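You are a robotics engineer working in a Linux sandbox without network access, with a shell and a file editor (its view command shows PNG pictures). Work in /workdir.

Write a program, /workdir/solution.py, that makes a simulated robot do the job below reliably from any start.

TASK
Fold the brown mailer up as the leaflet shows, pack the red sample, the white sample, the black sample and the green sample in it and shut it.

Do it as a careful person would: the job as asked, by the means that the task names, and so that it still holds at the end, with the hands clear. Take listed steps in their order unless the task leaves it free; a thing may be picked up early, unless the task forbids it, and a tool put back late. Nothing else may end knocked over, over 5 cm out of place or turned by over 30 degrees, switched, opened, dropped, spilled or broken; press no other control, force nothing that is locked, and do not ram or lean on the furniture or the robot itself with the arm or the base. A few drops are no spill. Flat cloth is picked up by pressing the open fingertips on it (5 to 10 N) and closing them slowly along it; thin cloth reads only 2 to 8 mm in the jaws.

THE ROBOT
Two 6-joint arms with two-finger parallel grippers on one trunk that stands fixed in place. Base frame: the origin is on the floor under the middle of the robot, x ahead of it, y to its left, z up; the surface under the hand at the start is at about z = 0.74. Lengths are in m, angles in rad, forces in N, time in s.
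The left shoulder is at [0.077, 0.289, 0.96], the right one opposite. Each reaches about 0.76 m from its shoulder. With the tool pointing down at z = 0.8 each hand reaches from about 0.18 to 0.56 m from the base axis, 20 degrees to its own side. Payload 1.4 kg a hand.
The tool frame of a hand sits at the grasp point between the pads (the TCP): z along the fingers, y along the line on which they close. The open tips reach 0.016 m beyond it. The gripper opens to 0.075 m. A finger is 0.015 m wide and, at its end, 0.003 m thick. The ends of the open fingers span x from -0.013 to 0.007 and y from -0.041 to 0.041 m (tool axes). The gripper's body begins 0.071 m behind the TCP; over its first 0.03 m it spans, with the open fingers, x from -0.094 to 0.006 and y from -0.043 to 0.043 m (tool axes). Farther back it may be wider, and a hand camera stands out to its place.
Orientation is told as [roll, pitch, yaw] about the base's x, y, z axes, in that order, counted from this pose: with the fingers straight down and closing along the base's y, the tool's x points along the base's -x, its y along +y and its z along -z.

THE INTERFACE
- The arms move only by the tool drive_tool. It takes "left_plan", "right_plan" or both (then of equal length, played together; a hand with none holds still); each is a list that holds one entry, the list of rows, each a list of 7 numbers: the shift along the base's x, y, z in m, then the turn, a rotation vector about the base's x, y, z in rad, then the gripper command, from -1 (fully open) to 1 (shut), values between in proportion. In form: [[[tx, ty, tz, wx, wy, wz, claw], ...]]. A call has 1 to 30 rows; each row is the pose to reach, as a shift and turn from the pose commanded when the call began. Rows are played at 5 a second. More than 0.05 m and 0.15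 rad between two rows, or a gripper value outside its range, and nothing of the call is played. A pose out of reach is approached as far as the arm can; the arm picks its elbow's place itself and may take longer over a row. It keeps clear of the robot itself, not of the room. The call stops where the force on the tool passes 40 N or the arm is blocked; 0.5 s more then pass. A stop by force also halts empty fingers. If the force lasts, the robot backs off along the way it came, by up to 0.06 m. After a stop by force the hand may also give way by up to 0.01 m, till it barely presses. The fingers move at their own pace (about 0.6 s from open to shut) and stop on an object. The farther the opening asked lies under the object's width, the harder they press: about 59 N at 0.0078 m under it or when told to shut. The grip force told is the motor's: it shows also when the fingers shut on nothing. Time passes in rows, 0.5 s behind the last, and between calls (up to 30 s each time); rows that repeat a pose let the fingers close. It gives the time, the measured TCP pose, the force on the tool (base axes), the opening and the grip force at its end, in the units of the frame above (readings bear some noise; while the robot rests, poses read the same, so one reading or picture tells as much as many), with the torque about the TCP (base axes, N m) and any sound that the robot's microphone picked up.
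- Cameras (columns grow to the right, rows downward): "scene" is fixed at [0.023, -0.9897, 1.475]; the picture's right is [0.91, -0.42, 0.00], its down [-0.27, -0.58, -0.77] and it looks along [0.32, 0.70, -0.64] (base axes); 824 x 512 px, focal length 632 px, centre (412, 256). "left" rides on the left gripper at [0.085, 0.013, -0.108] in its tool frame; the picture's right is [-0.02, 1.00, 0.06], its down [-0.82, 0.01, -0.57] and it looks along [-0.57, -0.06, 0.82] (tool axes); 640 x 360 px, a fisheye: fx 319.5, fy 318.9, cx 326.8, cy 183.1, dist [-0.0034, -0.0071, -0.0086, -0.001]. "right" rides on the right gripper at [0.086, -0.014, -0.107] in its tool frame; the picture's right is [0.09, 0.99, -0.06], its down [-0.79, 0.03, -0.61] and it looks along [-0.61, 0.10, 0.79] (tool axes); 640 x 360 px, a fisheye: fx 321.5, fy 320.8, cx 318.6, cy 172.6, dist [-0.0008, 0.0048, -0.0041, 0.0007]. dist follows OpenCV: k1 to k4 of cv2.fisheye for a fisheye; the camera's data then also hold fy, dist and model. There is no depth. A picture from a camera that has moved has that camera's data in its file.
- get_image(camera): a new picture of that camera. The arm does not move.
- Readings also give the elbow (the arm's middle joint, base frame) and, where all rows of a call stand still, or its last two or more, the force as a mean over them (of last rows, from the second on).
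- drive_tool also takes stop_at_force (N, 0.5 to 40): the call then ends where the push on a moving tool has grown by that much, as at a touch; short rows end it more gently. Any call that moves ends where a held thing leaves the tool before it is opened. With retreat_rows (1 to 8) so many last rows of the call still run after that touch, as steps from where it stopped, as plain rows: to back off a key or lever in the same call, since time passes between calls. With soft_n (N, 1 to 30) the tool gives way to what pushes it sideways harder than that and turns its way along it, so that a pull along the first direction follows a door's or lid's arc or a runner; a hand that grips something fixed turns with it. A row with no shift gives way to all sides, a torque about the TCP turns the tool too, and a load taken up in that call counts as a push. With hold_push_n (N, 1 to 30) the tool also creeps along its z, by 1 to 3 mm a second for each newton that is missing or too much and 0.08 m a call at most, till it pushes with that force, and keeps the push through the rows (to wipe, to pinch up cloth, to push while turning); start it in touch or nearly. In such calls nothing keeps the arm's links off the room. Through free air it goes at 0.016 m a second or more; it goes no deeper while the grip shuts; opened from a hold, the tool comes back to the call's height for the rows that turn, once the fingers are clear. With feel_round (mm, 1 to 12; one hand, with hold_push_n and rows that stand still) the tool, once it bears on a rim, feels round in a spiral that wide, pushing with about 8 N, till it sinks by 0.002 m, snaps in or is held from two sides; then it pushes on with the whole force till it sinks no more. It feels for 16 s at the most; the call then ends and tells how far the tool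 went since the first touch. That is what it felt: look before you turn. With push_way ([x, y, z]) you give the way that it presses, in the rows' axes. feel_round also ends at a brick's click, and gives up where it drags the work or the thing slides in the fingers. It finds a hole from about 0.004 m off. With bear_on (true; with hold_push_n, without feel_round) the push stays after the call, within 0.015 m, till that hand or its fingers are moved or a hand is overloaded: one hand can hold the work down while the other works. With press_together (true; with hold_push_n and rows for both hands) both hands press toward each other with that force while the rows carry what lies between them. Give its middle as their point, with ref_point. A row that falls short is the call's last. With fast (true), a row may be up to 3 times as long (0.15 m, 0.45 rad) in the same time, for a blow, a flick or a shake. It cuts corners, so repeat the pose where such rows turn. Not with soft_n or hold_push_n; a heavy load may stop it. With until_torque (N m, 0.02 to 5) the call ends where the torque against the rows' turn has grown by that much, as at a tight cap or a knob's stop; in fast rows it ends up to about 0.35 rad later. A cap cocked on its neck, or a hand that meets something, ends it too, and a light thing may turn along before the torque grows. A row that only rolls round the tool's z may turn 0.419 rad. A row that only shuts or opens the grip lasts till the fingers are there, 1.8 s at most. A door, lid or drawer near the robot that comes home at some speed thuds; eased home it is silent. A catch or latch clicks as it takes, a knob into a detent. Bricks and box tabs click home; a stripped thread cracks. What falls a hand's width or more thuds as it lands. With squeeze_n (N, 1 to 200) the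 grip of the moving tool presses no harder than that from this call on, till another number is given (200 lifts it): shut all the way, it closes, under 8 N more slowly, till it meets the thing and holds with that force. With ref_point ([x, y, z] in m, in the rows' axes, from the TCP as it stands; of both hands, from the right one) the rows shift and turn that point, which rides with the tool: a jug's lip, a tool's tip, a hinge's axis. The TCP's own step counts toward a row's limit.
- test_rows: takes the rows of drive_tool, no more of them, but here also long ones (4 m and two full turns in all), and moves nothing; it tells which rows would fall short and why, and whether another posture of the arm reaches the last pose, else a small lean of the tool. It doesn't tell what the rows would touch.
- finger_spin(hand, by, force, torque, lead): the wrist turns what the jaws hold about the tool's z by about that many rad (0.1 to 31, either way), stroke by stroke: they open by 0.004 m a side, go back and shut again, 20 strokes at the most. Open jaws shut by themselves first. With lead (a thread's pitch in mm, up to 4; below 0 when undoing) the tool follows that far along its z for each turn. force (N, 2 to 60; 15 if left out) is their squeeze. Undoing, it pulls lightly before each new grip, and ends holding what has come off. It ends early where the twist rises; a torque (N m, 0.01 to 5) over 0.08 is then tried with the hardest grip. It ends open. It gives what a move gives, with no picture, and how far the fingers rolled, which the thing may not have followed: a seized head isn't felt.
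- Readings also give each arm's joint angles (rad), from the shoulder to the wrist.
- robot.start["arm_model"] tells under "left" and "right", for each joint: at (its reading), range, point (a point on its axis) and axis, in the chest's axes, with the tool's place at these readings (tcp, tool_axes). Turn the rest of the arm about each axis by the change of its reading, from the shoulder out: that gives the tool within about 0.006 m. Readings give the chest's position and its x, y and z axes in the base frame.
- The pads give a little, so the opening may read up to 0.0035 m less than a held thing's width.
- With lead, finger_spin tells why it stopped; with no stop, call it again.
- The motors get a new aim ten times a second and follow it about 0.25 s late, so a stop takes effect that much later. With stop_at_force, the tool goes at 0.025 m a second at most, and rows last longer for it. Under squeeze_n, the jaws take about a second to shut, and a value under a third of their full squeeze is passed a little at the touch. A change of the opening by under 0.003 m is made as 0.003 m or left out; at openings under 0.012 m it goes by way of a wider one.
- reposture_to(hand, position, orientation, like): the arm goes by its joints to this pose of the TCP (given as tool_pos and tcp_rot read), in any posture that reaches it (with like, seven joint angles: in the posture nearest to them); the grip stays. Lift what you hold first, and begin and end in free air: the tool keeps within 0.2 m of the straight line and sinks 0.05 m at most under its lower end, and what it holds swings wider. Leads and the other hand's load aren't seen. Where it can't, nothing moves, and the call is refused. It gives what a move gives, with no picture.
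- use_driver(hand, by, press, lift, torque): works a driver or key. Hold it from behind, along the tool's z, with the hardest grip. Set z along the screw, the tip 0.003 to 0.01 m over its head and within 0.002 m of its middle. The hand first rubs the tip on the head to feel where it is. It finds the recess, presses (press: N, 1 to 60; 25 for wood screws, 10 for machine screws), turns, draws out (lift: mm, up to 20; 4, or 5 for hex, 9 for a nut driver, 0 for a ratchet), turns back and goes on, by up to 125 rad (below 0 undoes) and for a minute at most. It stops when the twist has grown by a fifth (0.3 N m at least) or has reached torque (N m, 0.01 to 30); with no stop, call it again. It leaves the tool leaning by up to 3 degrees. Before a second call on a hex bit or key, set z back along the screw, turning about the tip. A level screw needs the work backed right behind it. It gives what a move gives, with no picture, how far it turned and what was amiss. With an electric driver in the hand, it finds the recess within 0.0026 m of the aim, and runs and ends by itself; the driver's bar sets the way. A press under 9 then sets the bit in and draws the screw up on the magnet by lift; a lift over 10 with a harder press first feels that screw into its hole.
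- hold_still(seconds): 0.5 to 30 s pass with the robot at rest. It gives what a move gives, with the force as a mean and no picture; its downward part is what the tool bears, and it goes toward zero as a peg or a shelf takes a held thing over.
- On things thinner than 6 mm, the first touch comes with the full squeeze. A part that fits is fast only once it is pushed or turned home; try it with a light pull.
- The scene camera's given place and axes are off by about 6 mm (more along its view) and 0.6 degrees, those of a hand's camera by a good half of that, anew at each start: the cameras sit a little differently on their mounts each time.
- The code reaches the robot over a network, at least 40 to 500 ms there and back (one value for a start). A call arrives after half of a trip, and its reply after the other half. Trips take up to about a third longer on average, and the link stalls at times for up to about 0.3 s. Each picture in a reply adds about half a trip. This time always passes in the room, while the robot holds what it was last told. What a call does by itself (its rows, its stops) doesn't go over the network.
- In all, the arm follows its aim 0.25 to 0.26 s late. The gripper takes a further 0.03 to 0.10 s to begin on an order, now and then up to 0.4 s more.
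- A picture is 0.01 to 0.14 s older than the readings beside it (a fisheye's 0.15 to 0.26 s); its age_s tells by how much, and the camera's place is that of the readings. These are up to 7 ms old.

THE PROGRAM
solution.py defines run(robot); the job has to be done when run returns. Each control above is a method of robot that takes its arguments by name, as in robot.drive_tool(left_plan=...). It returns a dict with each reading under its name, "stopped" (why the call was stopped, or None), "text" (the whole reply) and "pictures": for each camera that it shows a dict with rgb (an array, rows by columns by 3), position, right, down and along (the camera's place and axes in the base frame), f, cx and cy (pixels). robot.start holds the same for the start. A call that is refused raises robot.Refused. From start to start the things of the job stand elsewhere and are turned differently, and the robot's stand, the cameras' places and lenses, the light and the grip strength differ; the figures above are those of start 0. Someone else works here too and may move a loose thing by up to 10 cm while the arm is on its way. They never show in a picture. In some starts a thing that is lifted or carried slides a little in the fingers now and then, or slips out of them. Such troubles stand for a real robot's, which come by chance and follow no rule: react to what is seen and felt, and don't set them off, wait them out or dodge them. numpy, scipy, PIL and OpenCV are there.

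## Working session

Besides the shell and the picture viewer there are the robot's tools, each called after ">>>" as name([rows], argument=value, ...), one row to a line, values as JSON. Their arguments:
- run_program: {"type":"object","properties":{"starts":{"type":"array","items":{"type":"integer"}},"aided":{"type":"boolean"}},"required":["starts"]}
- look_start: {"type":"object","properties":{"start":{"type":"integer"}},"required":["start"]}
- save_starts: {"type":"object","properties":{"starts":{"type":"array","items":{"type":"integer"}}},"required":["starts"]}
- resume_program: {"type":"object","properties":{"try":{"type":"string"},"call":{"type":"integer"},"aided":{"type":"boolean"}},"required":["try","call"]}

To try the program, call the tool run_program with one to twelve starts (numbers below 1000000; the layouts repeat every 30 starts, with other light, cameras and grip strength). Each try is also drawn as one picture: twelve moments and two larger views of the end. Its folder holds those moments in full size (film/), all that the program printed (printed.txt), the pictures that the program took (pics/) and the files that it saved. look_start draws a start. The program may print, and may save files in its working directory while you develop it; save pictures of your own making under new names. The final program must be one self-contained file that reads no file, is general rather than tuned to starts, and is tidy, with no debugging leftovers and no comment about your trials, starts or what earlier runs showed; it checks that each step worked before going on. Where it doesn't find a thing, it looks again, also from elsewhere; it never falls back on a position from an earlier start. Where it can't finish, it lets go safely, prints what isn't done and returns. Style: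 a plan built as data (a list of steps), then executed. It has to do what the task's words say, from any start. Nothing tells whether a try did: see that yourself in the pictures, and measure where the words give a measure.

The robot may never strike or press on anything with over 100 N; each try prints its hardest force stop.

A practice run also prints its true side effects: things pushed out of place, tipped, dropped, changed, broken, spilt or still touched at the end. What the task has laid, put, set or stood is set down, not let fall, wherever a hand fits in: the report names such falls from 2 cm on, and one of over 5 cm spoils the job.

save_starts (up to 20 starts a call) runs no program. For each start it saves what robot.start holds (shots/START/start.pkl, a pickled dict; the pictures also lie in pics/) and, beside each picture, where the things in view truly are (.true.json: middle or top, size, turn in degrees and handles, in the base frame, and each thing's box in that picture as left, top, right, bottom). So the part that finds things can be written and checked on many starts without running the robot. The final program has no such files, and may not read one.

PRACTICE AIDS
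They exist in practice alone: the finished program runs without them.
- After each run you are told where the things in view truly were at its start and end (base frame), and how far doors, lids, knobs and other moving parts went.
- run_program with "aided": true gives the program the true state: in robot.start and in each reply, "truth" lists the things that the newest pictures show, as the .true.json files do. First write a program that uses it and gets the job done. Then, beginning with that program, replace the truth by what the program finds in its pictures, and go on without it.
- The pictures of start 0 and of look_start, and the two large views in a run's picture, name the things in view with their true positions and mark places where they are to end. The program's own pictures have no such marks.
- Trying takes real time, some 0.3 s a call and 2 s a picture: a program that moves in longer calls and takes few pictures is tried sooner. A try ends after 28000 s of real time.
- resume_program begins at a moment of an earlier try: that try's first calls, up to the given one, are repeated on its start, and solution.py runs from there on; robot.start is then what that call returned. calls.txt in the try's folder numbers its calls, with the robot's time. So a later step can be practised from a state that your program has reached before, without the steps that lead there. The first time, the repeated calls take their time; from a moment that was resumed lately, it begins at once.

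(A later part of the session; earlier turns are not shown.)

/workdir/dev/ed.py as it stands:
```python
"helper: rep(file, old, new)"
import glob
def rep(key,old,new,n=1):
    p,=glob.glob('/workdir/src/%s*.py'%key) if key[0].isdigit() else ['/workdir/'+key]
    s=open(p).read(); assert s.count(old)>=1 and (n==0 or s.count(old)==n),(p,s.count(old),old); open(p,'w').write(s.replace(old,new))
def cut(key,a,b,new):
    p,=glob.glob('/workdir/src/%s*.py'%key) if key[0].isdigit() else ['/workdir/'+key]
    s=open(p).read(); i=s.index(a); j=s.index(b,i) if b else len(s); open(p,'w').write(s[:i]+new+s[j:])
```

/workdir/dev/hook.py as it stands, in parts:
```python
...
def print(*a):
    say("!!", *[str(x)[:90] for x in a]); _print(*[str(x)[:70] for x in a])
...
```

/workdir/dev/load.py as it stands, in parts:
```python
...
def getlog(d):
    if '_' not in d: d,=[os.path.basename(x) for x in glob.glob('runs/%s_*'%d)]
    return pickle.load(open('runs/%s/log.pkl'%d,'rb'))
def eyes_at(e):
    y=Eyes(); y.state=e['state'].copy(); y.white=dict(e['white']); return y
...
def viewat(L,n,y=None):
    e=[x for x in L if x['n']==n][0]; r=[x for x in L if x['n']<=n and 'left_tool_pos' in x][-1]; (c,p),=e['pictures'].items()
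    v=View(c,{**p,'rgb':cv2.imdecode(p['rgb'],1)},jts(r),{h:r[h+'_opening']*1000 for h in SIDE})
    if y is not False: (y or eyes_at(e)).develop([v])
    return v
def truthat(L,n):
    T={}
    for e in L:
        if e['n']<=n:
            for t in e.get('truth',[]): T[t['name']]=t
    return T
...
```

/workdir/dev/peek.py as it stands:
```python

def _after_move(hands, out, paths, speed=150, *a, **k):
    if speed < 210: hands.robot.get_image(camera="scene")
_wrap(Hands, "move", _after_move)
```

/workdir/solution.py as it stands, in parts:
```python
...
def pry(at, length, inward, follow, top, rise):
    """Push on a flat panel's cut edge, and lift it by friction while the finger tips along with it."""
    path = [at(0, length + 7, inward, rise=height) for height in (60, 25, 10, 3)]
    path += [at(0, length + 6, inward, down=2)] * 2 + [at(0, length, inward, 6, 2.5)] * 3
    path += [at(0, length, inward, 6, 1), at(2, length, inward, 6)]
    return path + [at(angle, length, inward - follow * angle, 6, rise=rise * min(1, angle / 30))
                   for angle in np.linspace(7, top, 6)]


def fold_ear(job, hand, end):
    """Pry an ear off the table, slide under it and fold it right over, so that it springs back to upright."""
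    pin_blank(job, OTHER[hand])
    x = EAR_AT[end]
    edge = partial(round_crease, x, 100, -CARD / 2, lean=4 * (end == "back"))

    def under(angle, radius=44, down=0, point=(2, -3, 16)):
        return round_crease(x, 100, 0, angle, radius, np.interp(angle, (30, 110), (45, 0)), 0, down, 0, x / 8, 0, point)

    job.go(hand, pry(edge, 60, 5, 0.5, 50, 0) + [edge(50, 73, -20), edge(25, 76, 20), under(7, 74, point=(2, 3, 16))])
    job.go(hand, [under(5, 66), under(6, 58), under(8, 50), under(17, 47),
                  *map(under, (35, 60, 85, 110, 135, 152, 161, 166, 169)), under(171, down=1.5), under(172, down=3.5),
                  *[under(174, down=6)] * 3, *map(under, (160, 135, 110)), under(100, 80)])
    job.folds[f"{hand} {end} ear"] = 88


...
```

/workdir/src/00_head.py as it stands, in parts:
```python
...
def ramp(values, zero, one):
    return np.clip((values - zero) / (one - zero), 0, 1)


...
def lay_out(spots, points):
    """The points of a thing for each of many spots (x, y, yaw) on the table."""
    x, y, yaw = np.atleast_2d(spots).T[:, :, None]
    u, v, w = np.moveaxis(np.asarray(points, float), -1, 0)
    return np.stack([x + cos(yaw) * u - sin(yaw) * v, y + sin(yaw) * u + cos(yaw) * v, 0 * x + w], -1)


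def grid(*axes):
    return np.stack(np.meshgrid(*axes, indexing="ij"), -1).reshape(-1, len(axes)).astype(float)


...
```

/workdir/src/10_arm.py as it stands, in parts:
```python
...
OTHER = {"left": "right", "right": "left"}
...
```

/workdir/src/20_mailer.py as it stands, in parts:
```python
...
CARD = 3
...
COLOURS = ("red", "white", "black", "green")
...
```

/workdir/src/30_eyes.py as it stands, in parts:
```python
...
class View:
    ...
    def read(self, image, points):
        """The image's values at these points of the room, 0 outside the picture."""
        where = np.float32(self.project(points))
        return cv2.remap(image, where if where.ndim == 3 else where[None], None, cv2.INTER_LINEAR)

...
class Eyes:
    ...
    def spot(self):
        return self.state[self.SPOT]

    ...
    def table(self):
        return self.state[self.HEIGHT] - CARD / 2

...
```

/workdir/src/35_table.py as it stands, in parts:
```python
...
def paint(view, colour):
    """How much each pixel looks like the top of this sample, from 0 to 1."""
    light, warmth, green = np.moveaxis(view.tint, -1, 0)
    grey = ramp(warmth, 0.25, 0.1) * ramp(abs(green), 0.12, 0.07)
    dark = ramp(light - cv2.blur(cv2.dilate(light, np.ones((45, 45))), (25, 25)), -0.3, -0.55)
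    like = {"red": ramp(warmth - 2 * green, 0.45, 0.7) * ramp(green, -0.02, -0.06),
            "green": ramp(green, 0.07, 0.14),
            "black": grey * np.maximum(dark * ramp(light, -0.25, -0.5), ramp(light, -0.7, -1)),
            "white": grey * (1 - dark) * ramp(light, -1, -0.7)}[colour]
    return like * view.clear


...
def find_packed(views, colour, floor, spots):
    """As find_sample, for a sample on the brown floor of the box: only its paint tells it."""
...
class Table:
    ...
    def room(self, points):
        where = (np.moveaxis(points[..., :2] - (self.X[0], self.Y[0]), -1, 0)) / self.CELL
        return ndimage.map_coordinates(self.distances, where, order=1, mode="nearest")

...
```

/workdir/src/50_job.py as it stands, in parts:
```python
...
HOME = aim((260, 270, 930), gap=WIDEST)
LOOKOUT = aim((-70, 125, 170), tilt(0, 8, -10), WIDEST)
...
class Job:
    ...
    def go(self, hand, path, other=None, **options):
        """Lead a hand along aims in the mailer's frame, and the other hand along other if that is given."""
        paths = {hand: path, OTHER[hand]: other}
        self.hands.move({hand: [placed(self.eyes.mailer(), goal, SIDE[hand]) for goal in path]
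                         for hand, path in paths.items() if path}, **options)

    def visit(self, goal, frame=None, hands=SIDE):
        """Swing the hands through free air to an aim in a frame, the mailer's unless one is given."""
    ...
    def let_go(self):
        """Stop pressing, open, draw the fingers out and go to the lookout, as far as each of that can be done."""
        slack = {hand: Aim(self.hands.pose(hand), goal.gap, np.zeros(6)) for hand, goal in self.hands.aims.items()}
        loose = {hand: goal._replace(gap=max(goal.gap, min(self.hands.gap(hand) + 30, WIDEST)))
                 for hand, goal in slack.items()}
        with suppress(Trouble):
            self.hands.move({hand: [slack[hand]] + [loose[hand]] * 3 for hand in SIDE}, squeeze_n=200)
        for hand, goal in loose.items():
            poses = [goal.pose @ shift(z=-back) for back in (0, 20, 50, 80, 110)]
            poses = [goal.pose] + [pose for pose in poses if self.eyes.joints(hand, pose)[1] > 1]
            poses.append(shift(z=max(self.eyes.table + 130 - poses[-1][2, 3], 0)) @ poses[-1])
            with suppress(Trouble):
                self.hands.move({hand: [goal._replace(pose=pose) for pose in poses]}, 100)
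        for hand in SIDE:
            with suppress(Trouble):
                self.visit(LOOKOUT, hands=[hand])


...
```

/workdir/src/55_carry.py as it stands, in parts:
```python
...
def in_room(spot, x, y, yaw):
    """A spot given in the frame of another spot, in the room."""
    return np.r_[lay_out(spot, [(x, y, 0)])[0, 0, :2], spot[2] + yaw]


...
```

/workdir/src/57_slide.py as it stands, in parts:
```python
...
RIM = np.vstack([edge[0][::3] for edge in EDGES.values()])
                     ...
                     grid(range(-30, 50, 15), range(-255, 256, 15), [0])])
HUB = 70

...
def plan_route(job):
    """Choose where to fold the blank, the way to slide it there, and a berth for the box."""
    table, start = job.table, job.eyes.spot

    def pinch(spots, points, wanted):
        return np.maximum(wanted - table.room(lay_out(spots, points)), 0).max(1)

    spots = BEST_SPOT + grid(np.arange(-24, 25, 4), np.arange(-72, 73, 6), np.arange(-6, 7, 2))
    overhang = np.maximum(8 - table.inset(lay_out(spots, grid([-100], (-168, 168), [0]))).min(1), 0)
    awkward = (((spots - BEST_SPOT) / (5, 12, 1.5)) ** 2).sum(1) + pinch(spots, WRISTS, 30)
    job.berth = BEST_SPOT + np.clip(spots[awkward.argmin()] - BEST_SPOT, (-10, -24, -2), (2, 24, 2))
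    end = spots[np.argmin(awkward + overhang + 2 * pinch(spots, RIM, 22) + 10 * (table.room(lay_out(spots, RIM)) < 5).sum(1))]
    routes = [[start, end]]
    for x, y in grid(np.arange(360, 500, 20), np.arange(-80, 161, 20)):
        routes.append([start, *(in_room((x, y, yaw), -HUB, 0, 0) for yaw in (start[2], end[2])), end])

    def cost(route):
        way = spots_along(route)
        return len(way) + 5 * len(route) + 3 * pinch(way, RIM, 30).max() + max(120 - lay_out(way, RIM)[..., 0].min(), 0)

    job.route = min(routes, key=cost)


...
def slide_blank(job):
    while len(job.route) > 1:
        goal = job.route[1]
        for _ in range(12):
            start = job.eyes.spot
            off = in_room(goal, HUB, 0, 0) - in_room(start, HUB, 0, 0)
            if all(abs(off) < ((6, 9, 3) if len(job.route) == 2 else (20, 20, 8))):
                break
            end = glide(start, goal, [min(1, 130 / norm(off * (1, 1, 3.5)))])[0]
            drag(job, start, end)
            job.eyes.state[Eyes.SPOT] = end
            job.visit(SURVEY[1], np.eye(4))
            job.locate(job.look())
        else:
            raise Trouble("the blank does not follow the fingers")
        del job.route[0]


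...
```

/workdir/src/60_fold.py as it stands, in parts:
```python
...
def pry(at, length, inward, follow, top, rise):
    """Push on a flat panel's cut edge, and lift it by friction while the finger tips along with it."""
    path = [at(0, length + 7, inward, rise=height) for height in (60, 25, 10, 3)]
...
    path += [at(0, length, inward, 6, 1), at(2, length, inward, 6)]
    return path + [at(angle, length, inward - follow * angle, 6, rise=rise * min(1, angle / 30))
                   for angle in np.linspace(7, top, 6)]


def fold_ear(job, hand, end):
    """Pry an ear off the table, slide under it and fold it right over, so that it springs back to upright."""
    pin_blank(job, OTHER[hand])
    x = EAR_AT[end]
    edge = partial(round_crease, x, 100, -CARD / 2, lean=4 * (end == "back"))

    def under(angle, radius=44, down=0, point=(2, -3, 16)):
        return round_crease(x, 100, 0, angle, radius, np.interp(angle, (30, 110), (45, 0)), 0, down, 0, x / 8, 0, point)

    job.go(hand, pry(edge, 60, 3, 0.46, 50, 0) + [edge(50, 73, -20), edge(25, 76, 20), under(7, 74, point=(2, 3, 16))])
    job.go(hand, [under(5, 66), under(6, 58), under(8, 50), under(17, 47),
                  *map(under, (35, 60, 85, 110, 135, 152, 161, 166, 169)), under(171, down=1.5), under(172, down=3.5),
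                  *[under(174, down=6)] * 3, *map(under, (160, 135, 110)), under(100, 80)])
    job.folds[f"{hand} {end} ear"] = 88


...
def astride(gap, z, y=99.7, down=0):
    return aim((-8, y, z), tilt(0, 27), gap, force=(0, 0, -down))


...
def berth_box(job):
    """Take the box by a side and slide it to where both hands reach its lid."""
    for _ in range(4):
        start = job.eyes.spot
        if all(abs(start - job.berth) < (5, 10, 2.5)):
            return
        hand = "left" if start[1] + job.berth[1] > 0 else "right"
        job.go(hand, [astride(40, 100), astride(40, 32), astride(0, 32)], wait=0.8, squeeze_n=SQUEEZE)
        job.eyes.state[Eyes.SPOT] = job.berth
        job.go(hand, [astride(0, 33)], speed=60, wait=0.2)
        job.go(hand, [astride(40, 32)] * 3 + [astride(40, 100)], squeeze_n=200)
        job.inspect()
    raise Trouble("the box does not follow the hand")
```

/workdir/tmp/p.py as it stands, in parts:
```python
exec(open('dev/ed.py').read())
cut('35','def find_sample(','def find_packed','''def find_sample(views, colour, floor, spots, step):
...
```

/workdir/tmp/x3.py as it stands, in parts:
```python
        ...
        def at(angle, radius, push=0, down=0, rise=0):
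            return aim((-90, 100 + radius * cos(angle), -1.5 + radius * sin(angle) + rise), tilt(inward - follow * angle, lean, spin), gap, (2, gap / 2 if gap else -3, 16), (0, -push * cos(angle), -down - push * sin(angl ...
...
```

```bash
cd /workdir && cat > /tmp/e.py <<'EOF'
exec(open('dev/ed.py').read())
rep('60','''    path += [at(0, length + 6, inward, down=2)] * 2 + [at(0, length, inward, 6, 2.5)] * 3
    path += [at(0, length, inward, 6, 1), at(2, length, inward, 6)]
''','''    for out, push, down in ((6, 0, 2), (0, 5, 2.5), (0, 2, 6), (0, 6, 5)):
        path += [at(0, length + out, inward, push, down)] * 3
    path += [at(0, length, inward, 6, 1), at(2, length, inward, 6)]
''')
rep('60','pry(edge, 60, 5, 0.5, 50, 0)','pry(edge, 60, 3, 0.46, 50, 0)')
EOF
python /tmp/e.py
cat > tmp/c6.py <<'EOF'
exec(open('/workdir/dev/load.py').read())
from multiprocessing import Pool
def work(d):
    L=getlog(d); out=[]; E={e['n']:e for e in L}
    ns=[n for n in E if n+1 in E and n>60 and [list(E[n-k]['pictures']) for k in (2,1,0)]==[['left'],['right'],['scene']] and E[n]['folds']['left outer']>80 and E[n-3].get('left_tool_pos',[9,9])[1]<.17]
    for n in ns[1:12:2]:
        y=eyes_at(E[n+1]); V=[viewat(L,k,y) for k in (n-2,n-1)]; T=truthat(L,n)
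        spots = np.array([in_room(y.spot, *spot) for spot in grid(range(-42, 43, 12), range(-72, 73, 12), range(0, 180, 30))])
        for c in COLOURS:
            t=np.multiply(T[c+' sample']['centre'][:2],1000); ins=norm(t-y.spot[:2])<90
            sp,mm=find_packed(V,c,y.table+CARD,spots); out.append((d,n,c,ins,mm,norm(sp[:2]-t)))
    return out
R=sum(Pool(4).map(work,[os.path.basename(x) for r in sys.argv[1].split(',') for x in glob.glob('runs/%s_*'%r)]),[])
for c in COLOURS:
    for ins in (1,0): X=np.array([r[4:] for r in R if r[2]==c and r[3]==ins]); print(c,ins,len(X),np.int32(100*np.percentile(X[:,0],(0,10,50,90,100))),'err %.0f'%X[:,1].max()*ins)
print([(r[0],r[1],r[2],round(float(r[4]),2)) for r in R if r[3] and r[4]<.45][:12])
EOF
python tmp/c6.py 059,064 2>&1 | tail -9; dev/pics 064_start6 262-270 raw
```

```text
red 1 49 [ 4 83 94 95 95] err 53
red 0 18 [0 0 1 3 7] 
white 1 36 [18 70 93 95 95] err 151
white 0 31 [ 7  9 19 23 25] 
black 1 26 [14 50 91 94 95] err 133
black 0 41 [ 2  5  7 19 31] 
green 1 16 [19 29 95 95 95] err 128
green 0 51 [ 0  0  6 26 29] 
[('059_start3', 455, 'red', 0.17), ('059_start3', 455, 'white', 0.21), ('059_start3', 455, 'black', 0.16), ('059_start3', 455, 'green', 0.37), ('059_start2', 506, 'red', 0.09), ('059_start2', 506, 'white', 0.18), ('059_start2', 506, 'black', 0.17), ('059_start2', 506, 'green', 0.19), ('059_start1', 546, 'red', 0.05), ('059_start1', 546, 'white', 0.28), ('059_start1', 546, 'black', 0.15), ('059_start1', 546, 'green', 0.21)]
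```

View /workdir/tmp/a.png

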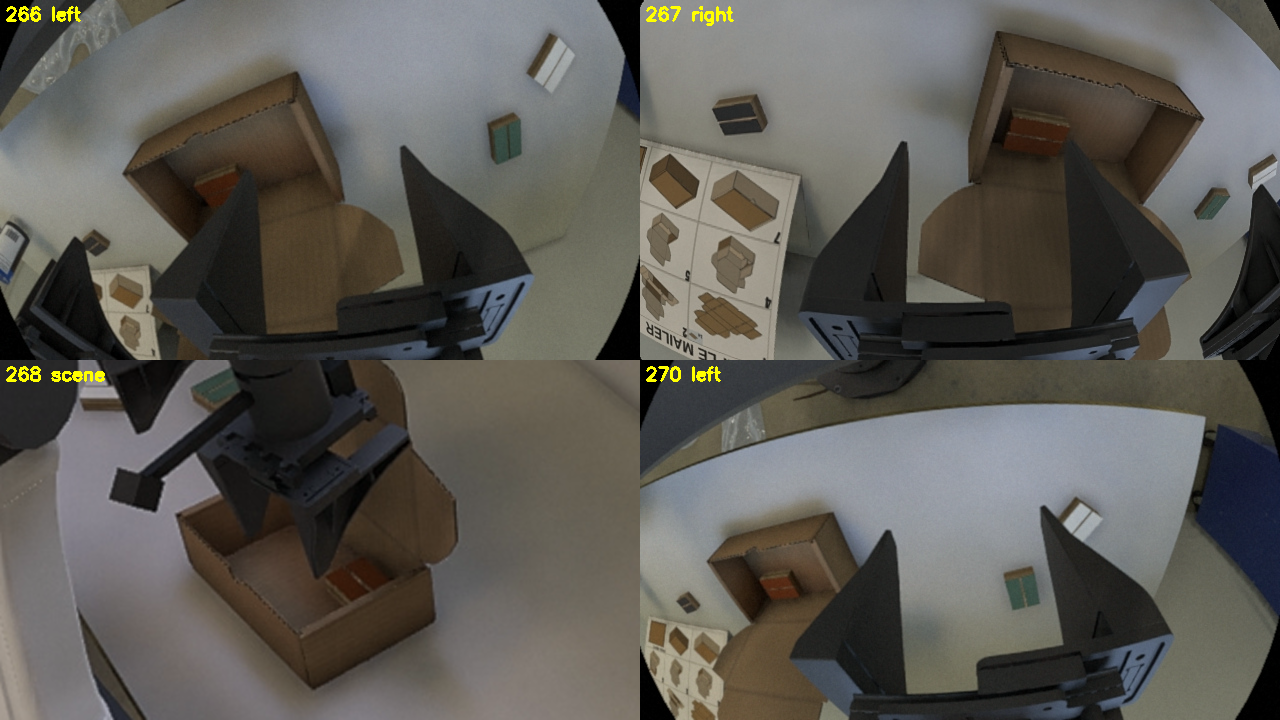

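```bash
cd /workdir && cat > tmp/c7.py <<'EOF'
exec(open('/workdir/dev/load.py').read())
np.set_printoptions(precision=2)
for d in sorted(glob.glob('runs/059_*')+glob.glob('runs/064_*')):
    L=getlog(d[5:]); E={e['n']:e for e in L}
    ns=[n for n in E if n+1 in E and n>60 and [list(E[n-k]['pictures']) for k in (2,1,0)]==[['left'],['right'],['scene']] and E[n]['folds']['left outer']>80 and E[n-3].get('left_tool_pos',[9,9])[1]<.17 and norm(np.multiply(truthat(L,n)['red sample']['centre'][:2],1000)-E[n]['state'][54:56])<90]
    if not ns: continue
    n=ns[0]; y=eyes_at(E[n+1]); t=truthat(L,n)['red sample']; s=np.r_[np.multiply(t['centre'][:2],1000),t['yaw']]; o=[]
    for v in [viewat(L,k,y) for k in (n-2,n-1)]:
        for P in (lay_out(s,grid(range(-24,25,6),(-14,-8,8,14),[y.table+21]))[0],lay_out(y.spot,grid((-50,-35,-20),range(-70,71,10),[y.table+3]))[0]):
            ok=v.read(v.clear,P)[0]>.9; o.append(np.int32(100*np.median(v.read(v.tint,P)[0][ok],0)[1:]) if ok.any() else '-')
    print(d[5:],*o)
EOF
python tmp/c7.py
```

```text
059_start0 [109 -12] [52  3] [116 -17] [36  1]
059_start1 [ 97 -20] [34  1] [ 97 -30] [37  0]
059_start2 [ 90 -12] [29  0] [ 88 -13] [34  0]
059_start3 [116 -10] [57  7] [ 84 -18] [44  3]
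059_start5 [120 -12] [48  4] [115  -3] [43  6]
059_start8 [119 -13] [40  0] [100 -14] [32  0]
064_start0 [111 -11] [53  2] [115 -17] [36  1]
064_start1 [ 97 -19] [33  1] [102 -30] [37  0]
064_start10 [ 98 -17] [42  6] [109 -14] [43  6]
064_start11 [126 -14] [46  4] [109 -17] [36  3]
064_start12 [ 85 -25] [38  1] [ 84 -28] [39  0]
064_start6 [143   0] [31  2] [118  -1] [27  0]
```

```bash
cd /workdir && python - <<'EOF'
exec(open('/workdir/dev/load.py').read())
print([l for e in getlog('064_start1') if e['n']==225 for l in e['text'].split('\n') if 'reach' in l])
exec(open('dev/ed.py').read())
rep('35','''"red": ramp(warmth - 2 * green, 0.45, 0.7) * ramp(green, -0.02, -0.06),''','''"red": ramp(warmth - 2 * green, 0.45, 0.7) * ramp(green - 0.1 * ramp(warmth, 0.75, 1.2), -0.02, -0.06),''')
rep('50','self.visit(LOOKOUT, hands=[hand])','self.visit(HOME, np.eye(4), [hand])')
rep('50','draw the fingers out and go to the lookout','draw the fingers out and go home')
rep('60','''        job.go(hand, [astride(40, 100), astride(40, 32)''','''        job.visit(HOME, np.eye(4), [OTHER[hand]])
        job.go(hand, [astride(40, 100), astride(40, 32)''')
rep('57','''    job.berth = BEST''','''    cramped = np.maximum(EAR_ROOM + 6 - lay_out(spots, FRONT_EARS)[..., 0].min(1), 0)
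    job.berth = BEST''')
rep('57','lay_out(spots, grid([-100], (-168, 168), [0]))','lay_out(spots, FRONT_EARS)')
rep('57','np.maximum(8 - table.inset','np.maximum(18 - table.inset')
rep('57','HUB = 70','''FRONT_EARS, EAR_ROOM = grid([-90], (-166, 166), [0]), 282
HUB = 70''')
rep('57','''    end = spots[np.argmin(awkward + overhang + 2 * pinch(spots, RIM, 22) + 10 * (table.room(lay_out(spots, RIM)) < 5).sum(1))]
''','''    crowded = 2 * pinch(spots, RIM, 22) + 10 * (table.room(lay_out(spots, RIM)) < 5).sum(1)
    end = spots[np.argmin(awkward + overhang + 30 * cramped + crowded)]
''')
rep('57','''            if all(abs(off) < ((6, 9, 3) if len(job.route) == 2 else (20, 20, 8))):
''','''            there = all(abs(off) < (6, 9, 3)) and lay_out(start, FRONT_EARS)[..., 0].min() > EAR_ROOM
            if there or (len(job.route) > 2 and all(abs(off) < (20, 20, 8))):
''')
EOF
python tmp/c6.py 064 | head -2; python tmp/t7.py
```

```text
['left hand out of reach, approached as far as the arm can: row 5 (row 5: the arm would meet the other arm; short by 0.02 m and 0.0 rad)']
red 1 25 [92 93 94 95 95] err 6
red 0 11 [0 1 1 2 4] 
1 [390.  66.   2.] [390.   0.   0.] 2  g180/0 b0/0 w0/0 r180/30 1s
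2 [378.  54.   0.] [390.   0.   0.] 4  g0/0 r0/0 1s
4 [378.  72.   0.] [390.   0.   0.] 2  g0/0 b180/15 w0/30 1s
7 [390.   0.   0.] [390.   0.   0.] 4  w0/0 r0/0 1s
9 [390.  30.   2.] [390.   0.   0.] 4  r180/0 w0/15 g0/15 1s
12 [390.  24.   0.] [390.   0.   0.] 4  r0/42 b0/-15 1s
15 [378.   0.   0.] [380.   0.  -2.] 2  r180/30 1s
16 [398.  72.   6.] [390.  18.   0.] 2  g180/0 w0/0 1s
19 [390.   0.   0.] [390.   0.   0.] 2  b180/0 w180/30 1s
20 [390.   0.   0.] [390.   0.   0.] 2  r-14/42 1s
24 [378.  42.   0.] [390.  24.   0.] 2  b0/0 w0/30 1s
25 [378.  48.   0.] [390.   0.   0.] 2  r0/0 1s
```

View /workdir/tmp/a.png

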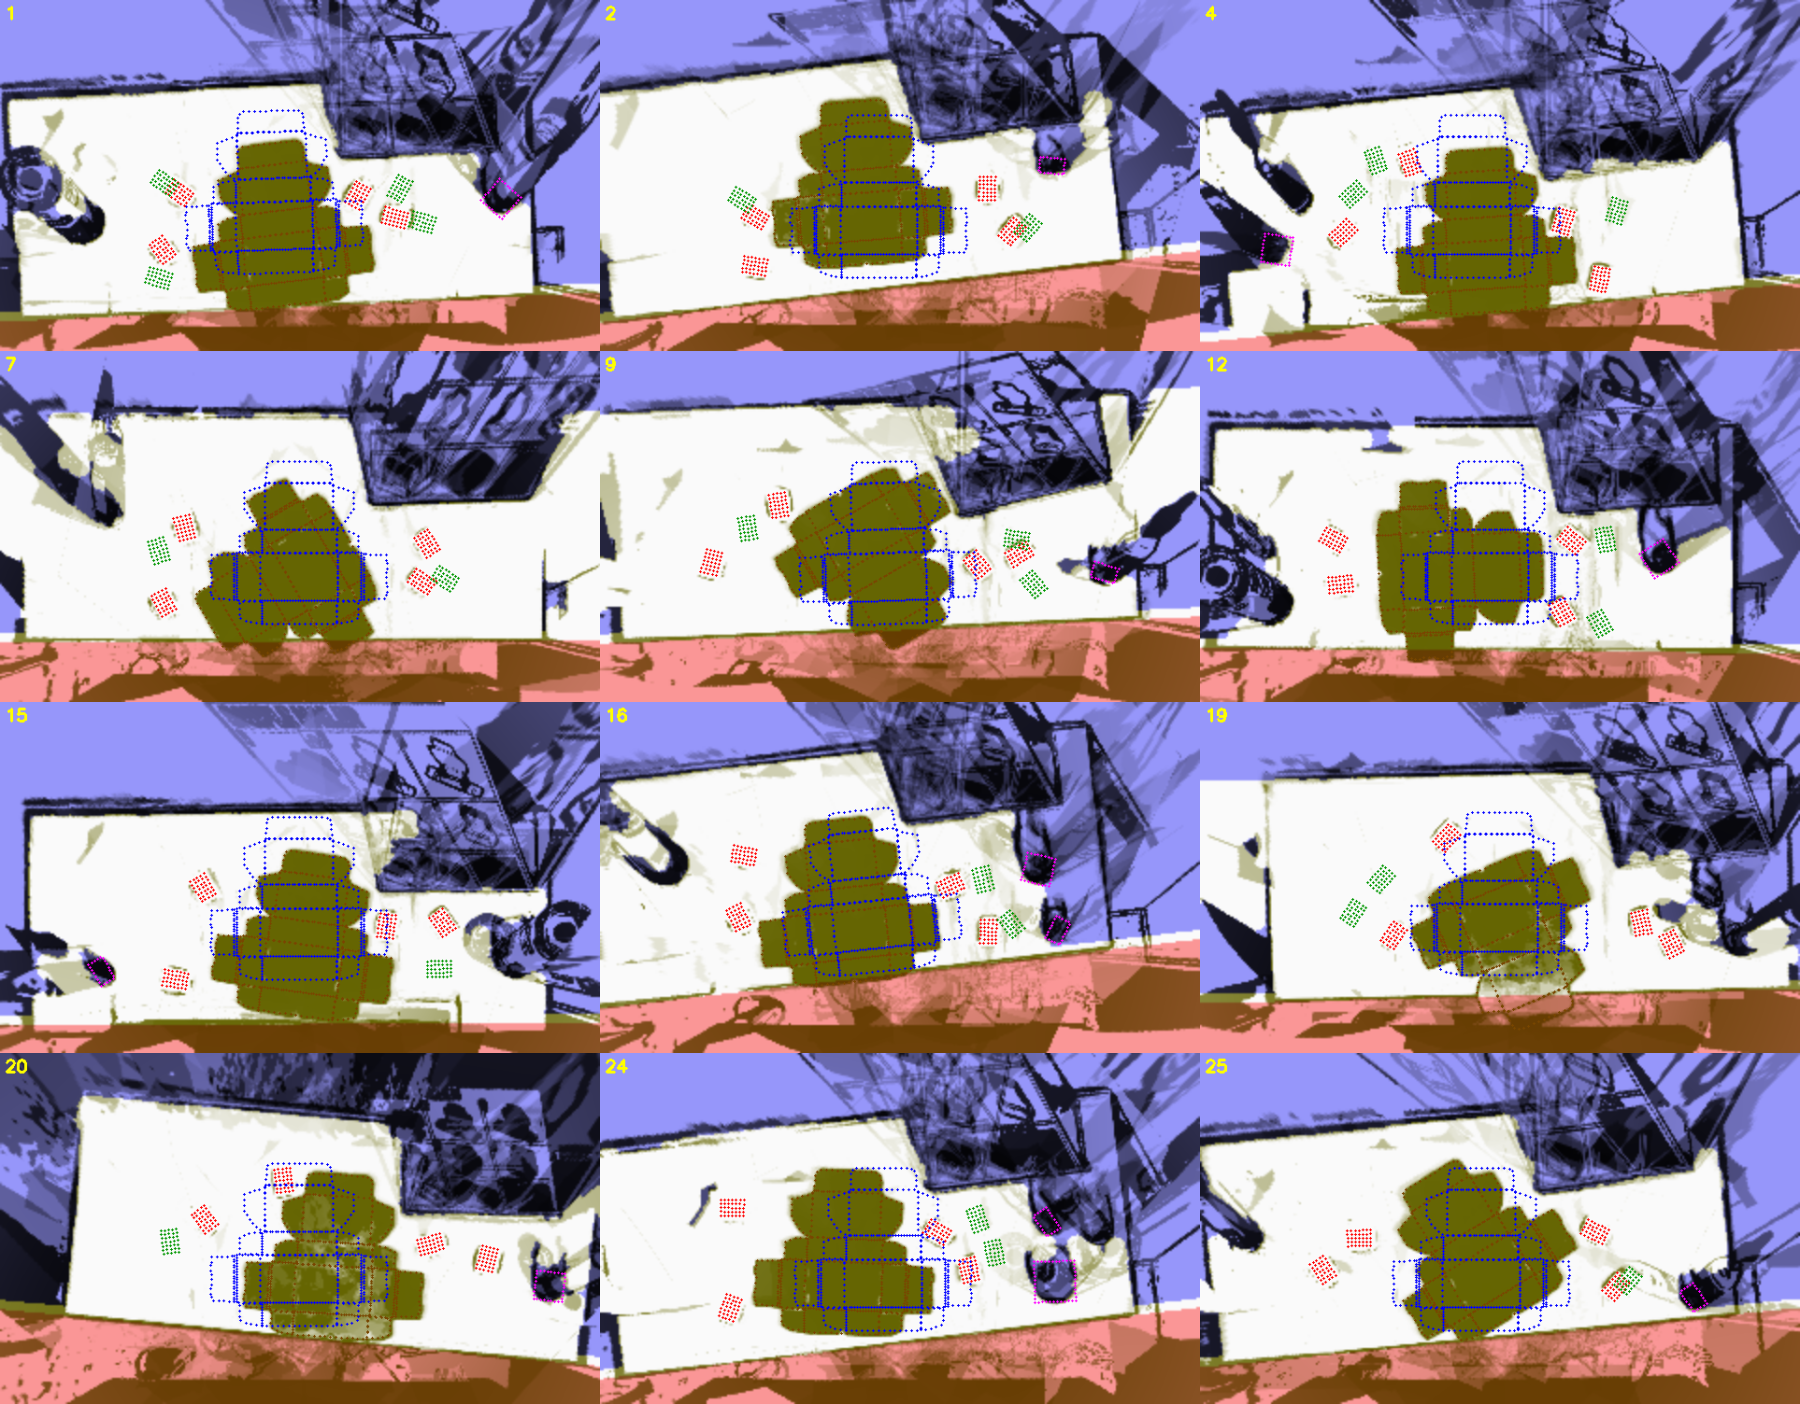

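```bash
cd /workdir && cat > /tmp/e.py <<'EOF'
exec(open('dev/ed.py').read())
cut('57','        for _ in range(12):','            end = glide','''        for drags in range(12):
            start = job.eyes.spot
            off = in_room(goal, HUB, 0, 0) - in_room(start, HUB, 0, 0)
            leeway = 3 if len(job.route) > 2 else max(1, drags / 4)
            cramped = len(job.route) == 2 and lay_out(start, FRONT_EARS)[..., 0].min() < EAR_ROOM
            if all(abs(off) < leeway * np.array([6, 9, 3])) and not cramped:
                break
''')
EOF
python /tmp/e.py; dev/build from=064_start0:266 dev/peek.py
```

```text
resume runs/064_start0 266 step 16
```

>>> resume_program(try="064_start0", call=266, aided=true)

```text
start 0: the program ran to its end; ended at 687 s after 69 calls; force stops 1, the hardest at 40 N; side effects: none; picture: runs/069_start0/film.png
truly, at the start (base frame, m): brown mailer middle [0.319, -0.069, 0.741], turned -80.0 degrees; red sample middle [0.303, 0.297, 0.748], turned 163.0 degrees; brown mailer inside top [0.323, -0.068, 0.742], turned -80.0 degrees; white sample middle [0.22, -0.31, 0.748], turned 16.0 degrees; black sample middle [0.499, 0.313, 0.748], turned -75.0 degrees; green sample middle [0.36, -0.48, 0.748], turned -32.0 degrees; brown mailer right outer wall middle [0.341, -0.202, 0.741], turned to 0.0 degrees (shut 90.0, open 0.0); brown mailer right wall top middle [0.347, -0.237, 0.741], turned to 0.0 degrees (shut 90.0, open 0.0); brown mailer left wall top middle [0.29, 0.098, 0.741], turned to 0.0 degrees (shut 90.0, open 0.0); brown mailer left inner wall middle [0.285, 0.132, 0.741], turned to 0.0 degrees (shut 90.0, open 0.0); brown mailer left outer wall middle [0.296, 0.064, 0.741], turned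 to 0.0 degrees (shut 90.0, open 0.0); brown mailer right inner wall middle [0.353, -0.27, 0.741], turned to 0.0 degrees (shut 90.0, open 0.0); brown mailer right front ear middle [0.247, -0.212, 0.741], turned to -0.0 degrees (shut 90.0, open 0.0); brown mailer left back ear middle [0.39, 0.073, 0.741], turned to 0.0 degrees (shut 90.0, open 0.0); brown mailer right back ear middle [0.433, -0.18, 0.741], turned to 0.0 degrees (shut 90.0, open 0.0); brown mailer left front ear middle [0.204, 0.042, 0.741], turned to -0.0 degrees (shut 90.0, open 0.0)
truly, at the end (base frame, m): brown mailer left wall top middle [0.377, 0.099, 0.804], turned to 93.6 degrees (shut 90.0, open 0.0); brown mailer right wall top middle [0.382, -0.101, 0.804], turned to 93.6 degrees (shut 90.0, open 0.0); brown mailer left lid wing middle [0.377, 0.09, 0.778], turned to 93.2 degrees (shut 90.0, open 0.0); brown mailer right lid wing middle [0.382, -0.092, 0.778], turned to 93.2 degrees (shut 90.0, open 0.0); brown mailer left outer wall middle [0.377, 0.103, 0.773], turned to 89.6 degrees (shut 90.0, open 0.0); brown mailer right outer wall middle [0.382, -0.104, 0.773], turned to 89.6 degrees (shut 90.0, open 0.0); brown mailer left inner wall middle [0.377, 0.095, 0.773], turned to 85.7 degrees (shut 90.0, open 0.0); brown mailer right inner wall middle [0.382, -0.097, 0.773], turned to 85.7 degrees (shut 90.0, open 0.0); brown mailer lid middle [0.38, -0.001, 0.802], turned to 91.0 degrees (shut 90.0, open 0.0); brown mailer front wall middle [0.315, -0.003, 0.772], turned to 89.2 degrees (shut 90.0, open 0.0); brown mailer tuck flap middle [0.318, -0.003, 0.771], turned to 88.6 degrees (shut 90.0, open 0.0); brown mailer back wall middle [0.443, 0.001, 0.773], turned to 91.2 degrees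 (shut 90.0, open 0.0)
truly, parts that move: brown mailer right outer wall turns from 90 (shut) to 0 (open) degrees: 0 at the start, 0 to 90.4 on the way, 89.6 at the end; brown mailer right wall top turns from 90 (shut) to 0 (open) degrees: 0 at the start, 0 to 98.9 on the way, 93.6 at the end; brown mailer left wall top turns from 90 (shut) to 0 (open) degrees: 0 at the start, 0 to 98.9 on the way, 93.6 at the end; brown mailer left inner wall turns from 90 (shut) to 0 (open) degrees: 0 at the start, 0 to 109.4 on the way, 85.7 at the end; brown mailer left outer wall turns from 90 (shut) to 0 (open) degrees: 0 at the start, 0 to 90.4 on the way, 89.6 at the end; brown mailer right inner wall turns from 90 (shut) to 0 (open) degrees: 0 at the start, 0 to 111.5 on the way, 85.7 at the end; brown mailer right front ear turns from 90 (shut) to 0 (open) degrees: -0 at the start, -0 to 90.7 on the way, 89.6 at the end; brown mailer left back ear turns from 90 (shut) to 0 (open) degrees: 0 at the start, 0 to 91.8 on the way, 89.6 at the end
The mailer is folded, packed and shut.
```

```bash
cd /workdir && dev/o 069 all; dev/tr 069 266 380 | sed 's/ \(red\|whi\|bla\|gre\)([^)]*)//g'
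```

```text
15:35
== 069_start0
#311 641s 16 fold the wings and the f | [380  -1   1 742] err[0.2 0.1 0.3 1.1] TK44 lW93 lfe90 lO90 lT94 lI86 rW93 rfe90 rO90 rT94 rI86
#335 686s 17 shut the lid | [380  -1   1 742] err[ 0.1 -0.   0.4  1.1] F89 B91 LID91 TK89
!! The mailer is folded, packed and shut.
real 204s cpu 3s
 M(381,0,741,1,0) lT94 rT94 rfe90 lfe90 lO90 rO90 lI86 rI86
269 _thaw L -68,128,168 g75 R -70,-122,170 g74  |
271 visit L -6,119,197 g75 R -6,-120,196 g74  |
272 crease_li L 64,74,134 g60  | lbe90 B89
274 crease_li L 64,74,133 g2  |
276 crease_li L 64,76,130 g2 F-1,-1,6  |
278 fold_wing R 121,-137,132 g74 F-4,2,1  |
280 fold_wing R 70,-123,127 g74 F6,-4,-1  | M(379,1,741,0,0) rW43 rbe90
282 fold_wing R 53,-60,128 g24  | rW151 M(381,1,741,1,0)
284 fold_wing R 60,-59,128 g6 F-4,-4,1  | rW172
286 fold_wing R 52,-125,128 g75  | rW93
288 crease_li R 63,-51,212 g2  |
290 crease_li R 38,-51,190 g2  | TK83
292 crease_li R 47,-53,206 g2  | TK43
294 crease_li L 64,100,133 g50 R 47,-53,204 g2 F0,0,4  |
296 fold_wing L 121,134,131 g75 F4,0,-1  |
298 fold_wing L 70,123,127 g75 R 44,-52,204 g2 F-1,-1,5  | M(378,1,741,2,0) lW46
300 fold_wing L 53,62,129 g23  | lW154
302 fold_wing L 59,58,129 g6 F-2,4,0 R 46,-54,204 g2 F2,-2,5  | M(379,-1,741,1,0) lW172
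304 fold_wing L 54,124,129 g75  | lW93
306 crease_li L -26,119,198 g75 R -27,-119,197 g75  |
308 visit L -71,125,169 g75 R -70,-124,171 g75  |
312 tuck_flap L -29,100,65 g50 F-2,-1,15  | F90
314 visit L -30,99,65 g50 F0,1,15 R -20,-111,264 g75  |
315 tuck_flap R 76,4,228 g62  |
317 tuck_flap R -10,1,113 g62 F-1,0,4  | TK113 LID49
319 tuck_flap R -18,1,100 g62 F-1,1,4  | TK109 LID56
321 tuck_flap R -25,1,70 g62  | LID76
323 tuck_flap R -35,0,67 g75  | LID87 TK93
325 tuck_flap L -28,123,127 g50  | LID91 TK89
327 shut_lid R -36,-2,64 g75 F0,0,12  |
328 shut_lid  |
330 shut_lid R -19,-111,187 g75  |
332 visit L -71,124,169 g74 R -71,-125,169 g75  |
```

```bash
cd /workdir && wc -l src/*.py && cat dev/build
```

```text
  100 src/00_head.py
   85 src/10_arm.py
   73 src/20_mailer.py
  276 src/30_eyes.py
  130 src/35_table.py
  162 src/40_hands.py
  149 src/50_job.py
  158 src/55_carry.py
  118 src/57_slide.py
  215 src/60_fold.py
  137 src/70_lid.py
   41 src/80_plan.py
 1644 total
#!/usr/bin/env python
"build [final] [last=N] [first=N] [from=RUNDIR:CALL] [extra.py ...]"
import sys,glob,pickle,zlib,base64,os
os.chdir('/workdir'); A=dict(a.split('=') for a in sys.argv[1:] if '=' in a)
s=''.join(open(f).read() for f in sorted(glob.glob('src/[0-9]*.py')))
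if 'final' not in sys.argv:
    blob,first,n=None,0,0
    if 'from' in A:
        d,n=A['from'].split(':'); n=int(n); d,=glob.glob('runs/%s*'%d) if '_' not in d else ['runs/'+d]; first,b=pickle.load(open(d+'/states.pkl','rb'))[n]; blob=base64.b64encode(zlib.compress(b)).decode(); print('resume',d,n,'step',first)
    s+='\n_BLOB,_FIRST,_LAST,_N0=%r,%d,%s,%d\n'%(blob,int(A.get('first',first)),int(A['last'])+1 if 'last' in A else None,n)+open('dev/hook.py').read()+''.join(open(a).read() for a in sys.argv[1:] if a.endswith('.py'))
compile(s,'solution.py','exec'); open('solution.py','w').write(s)
```

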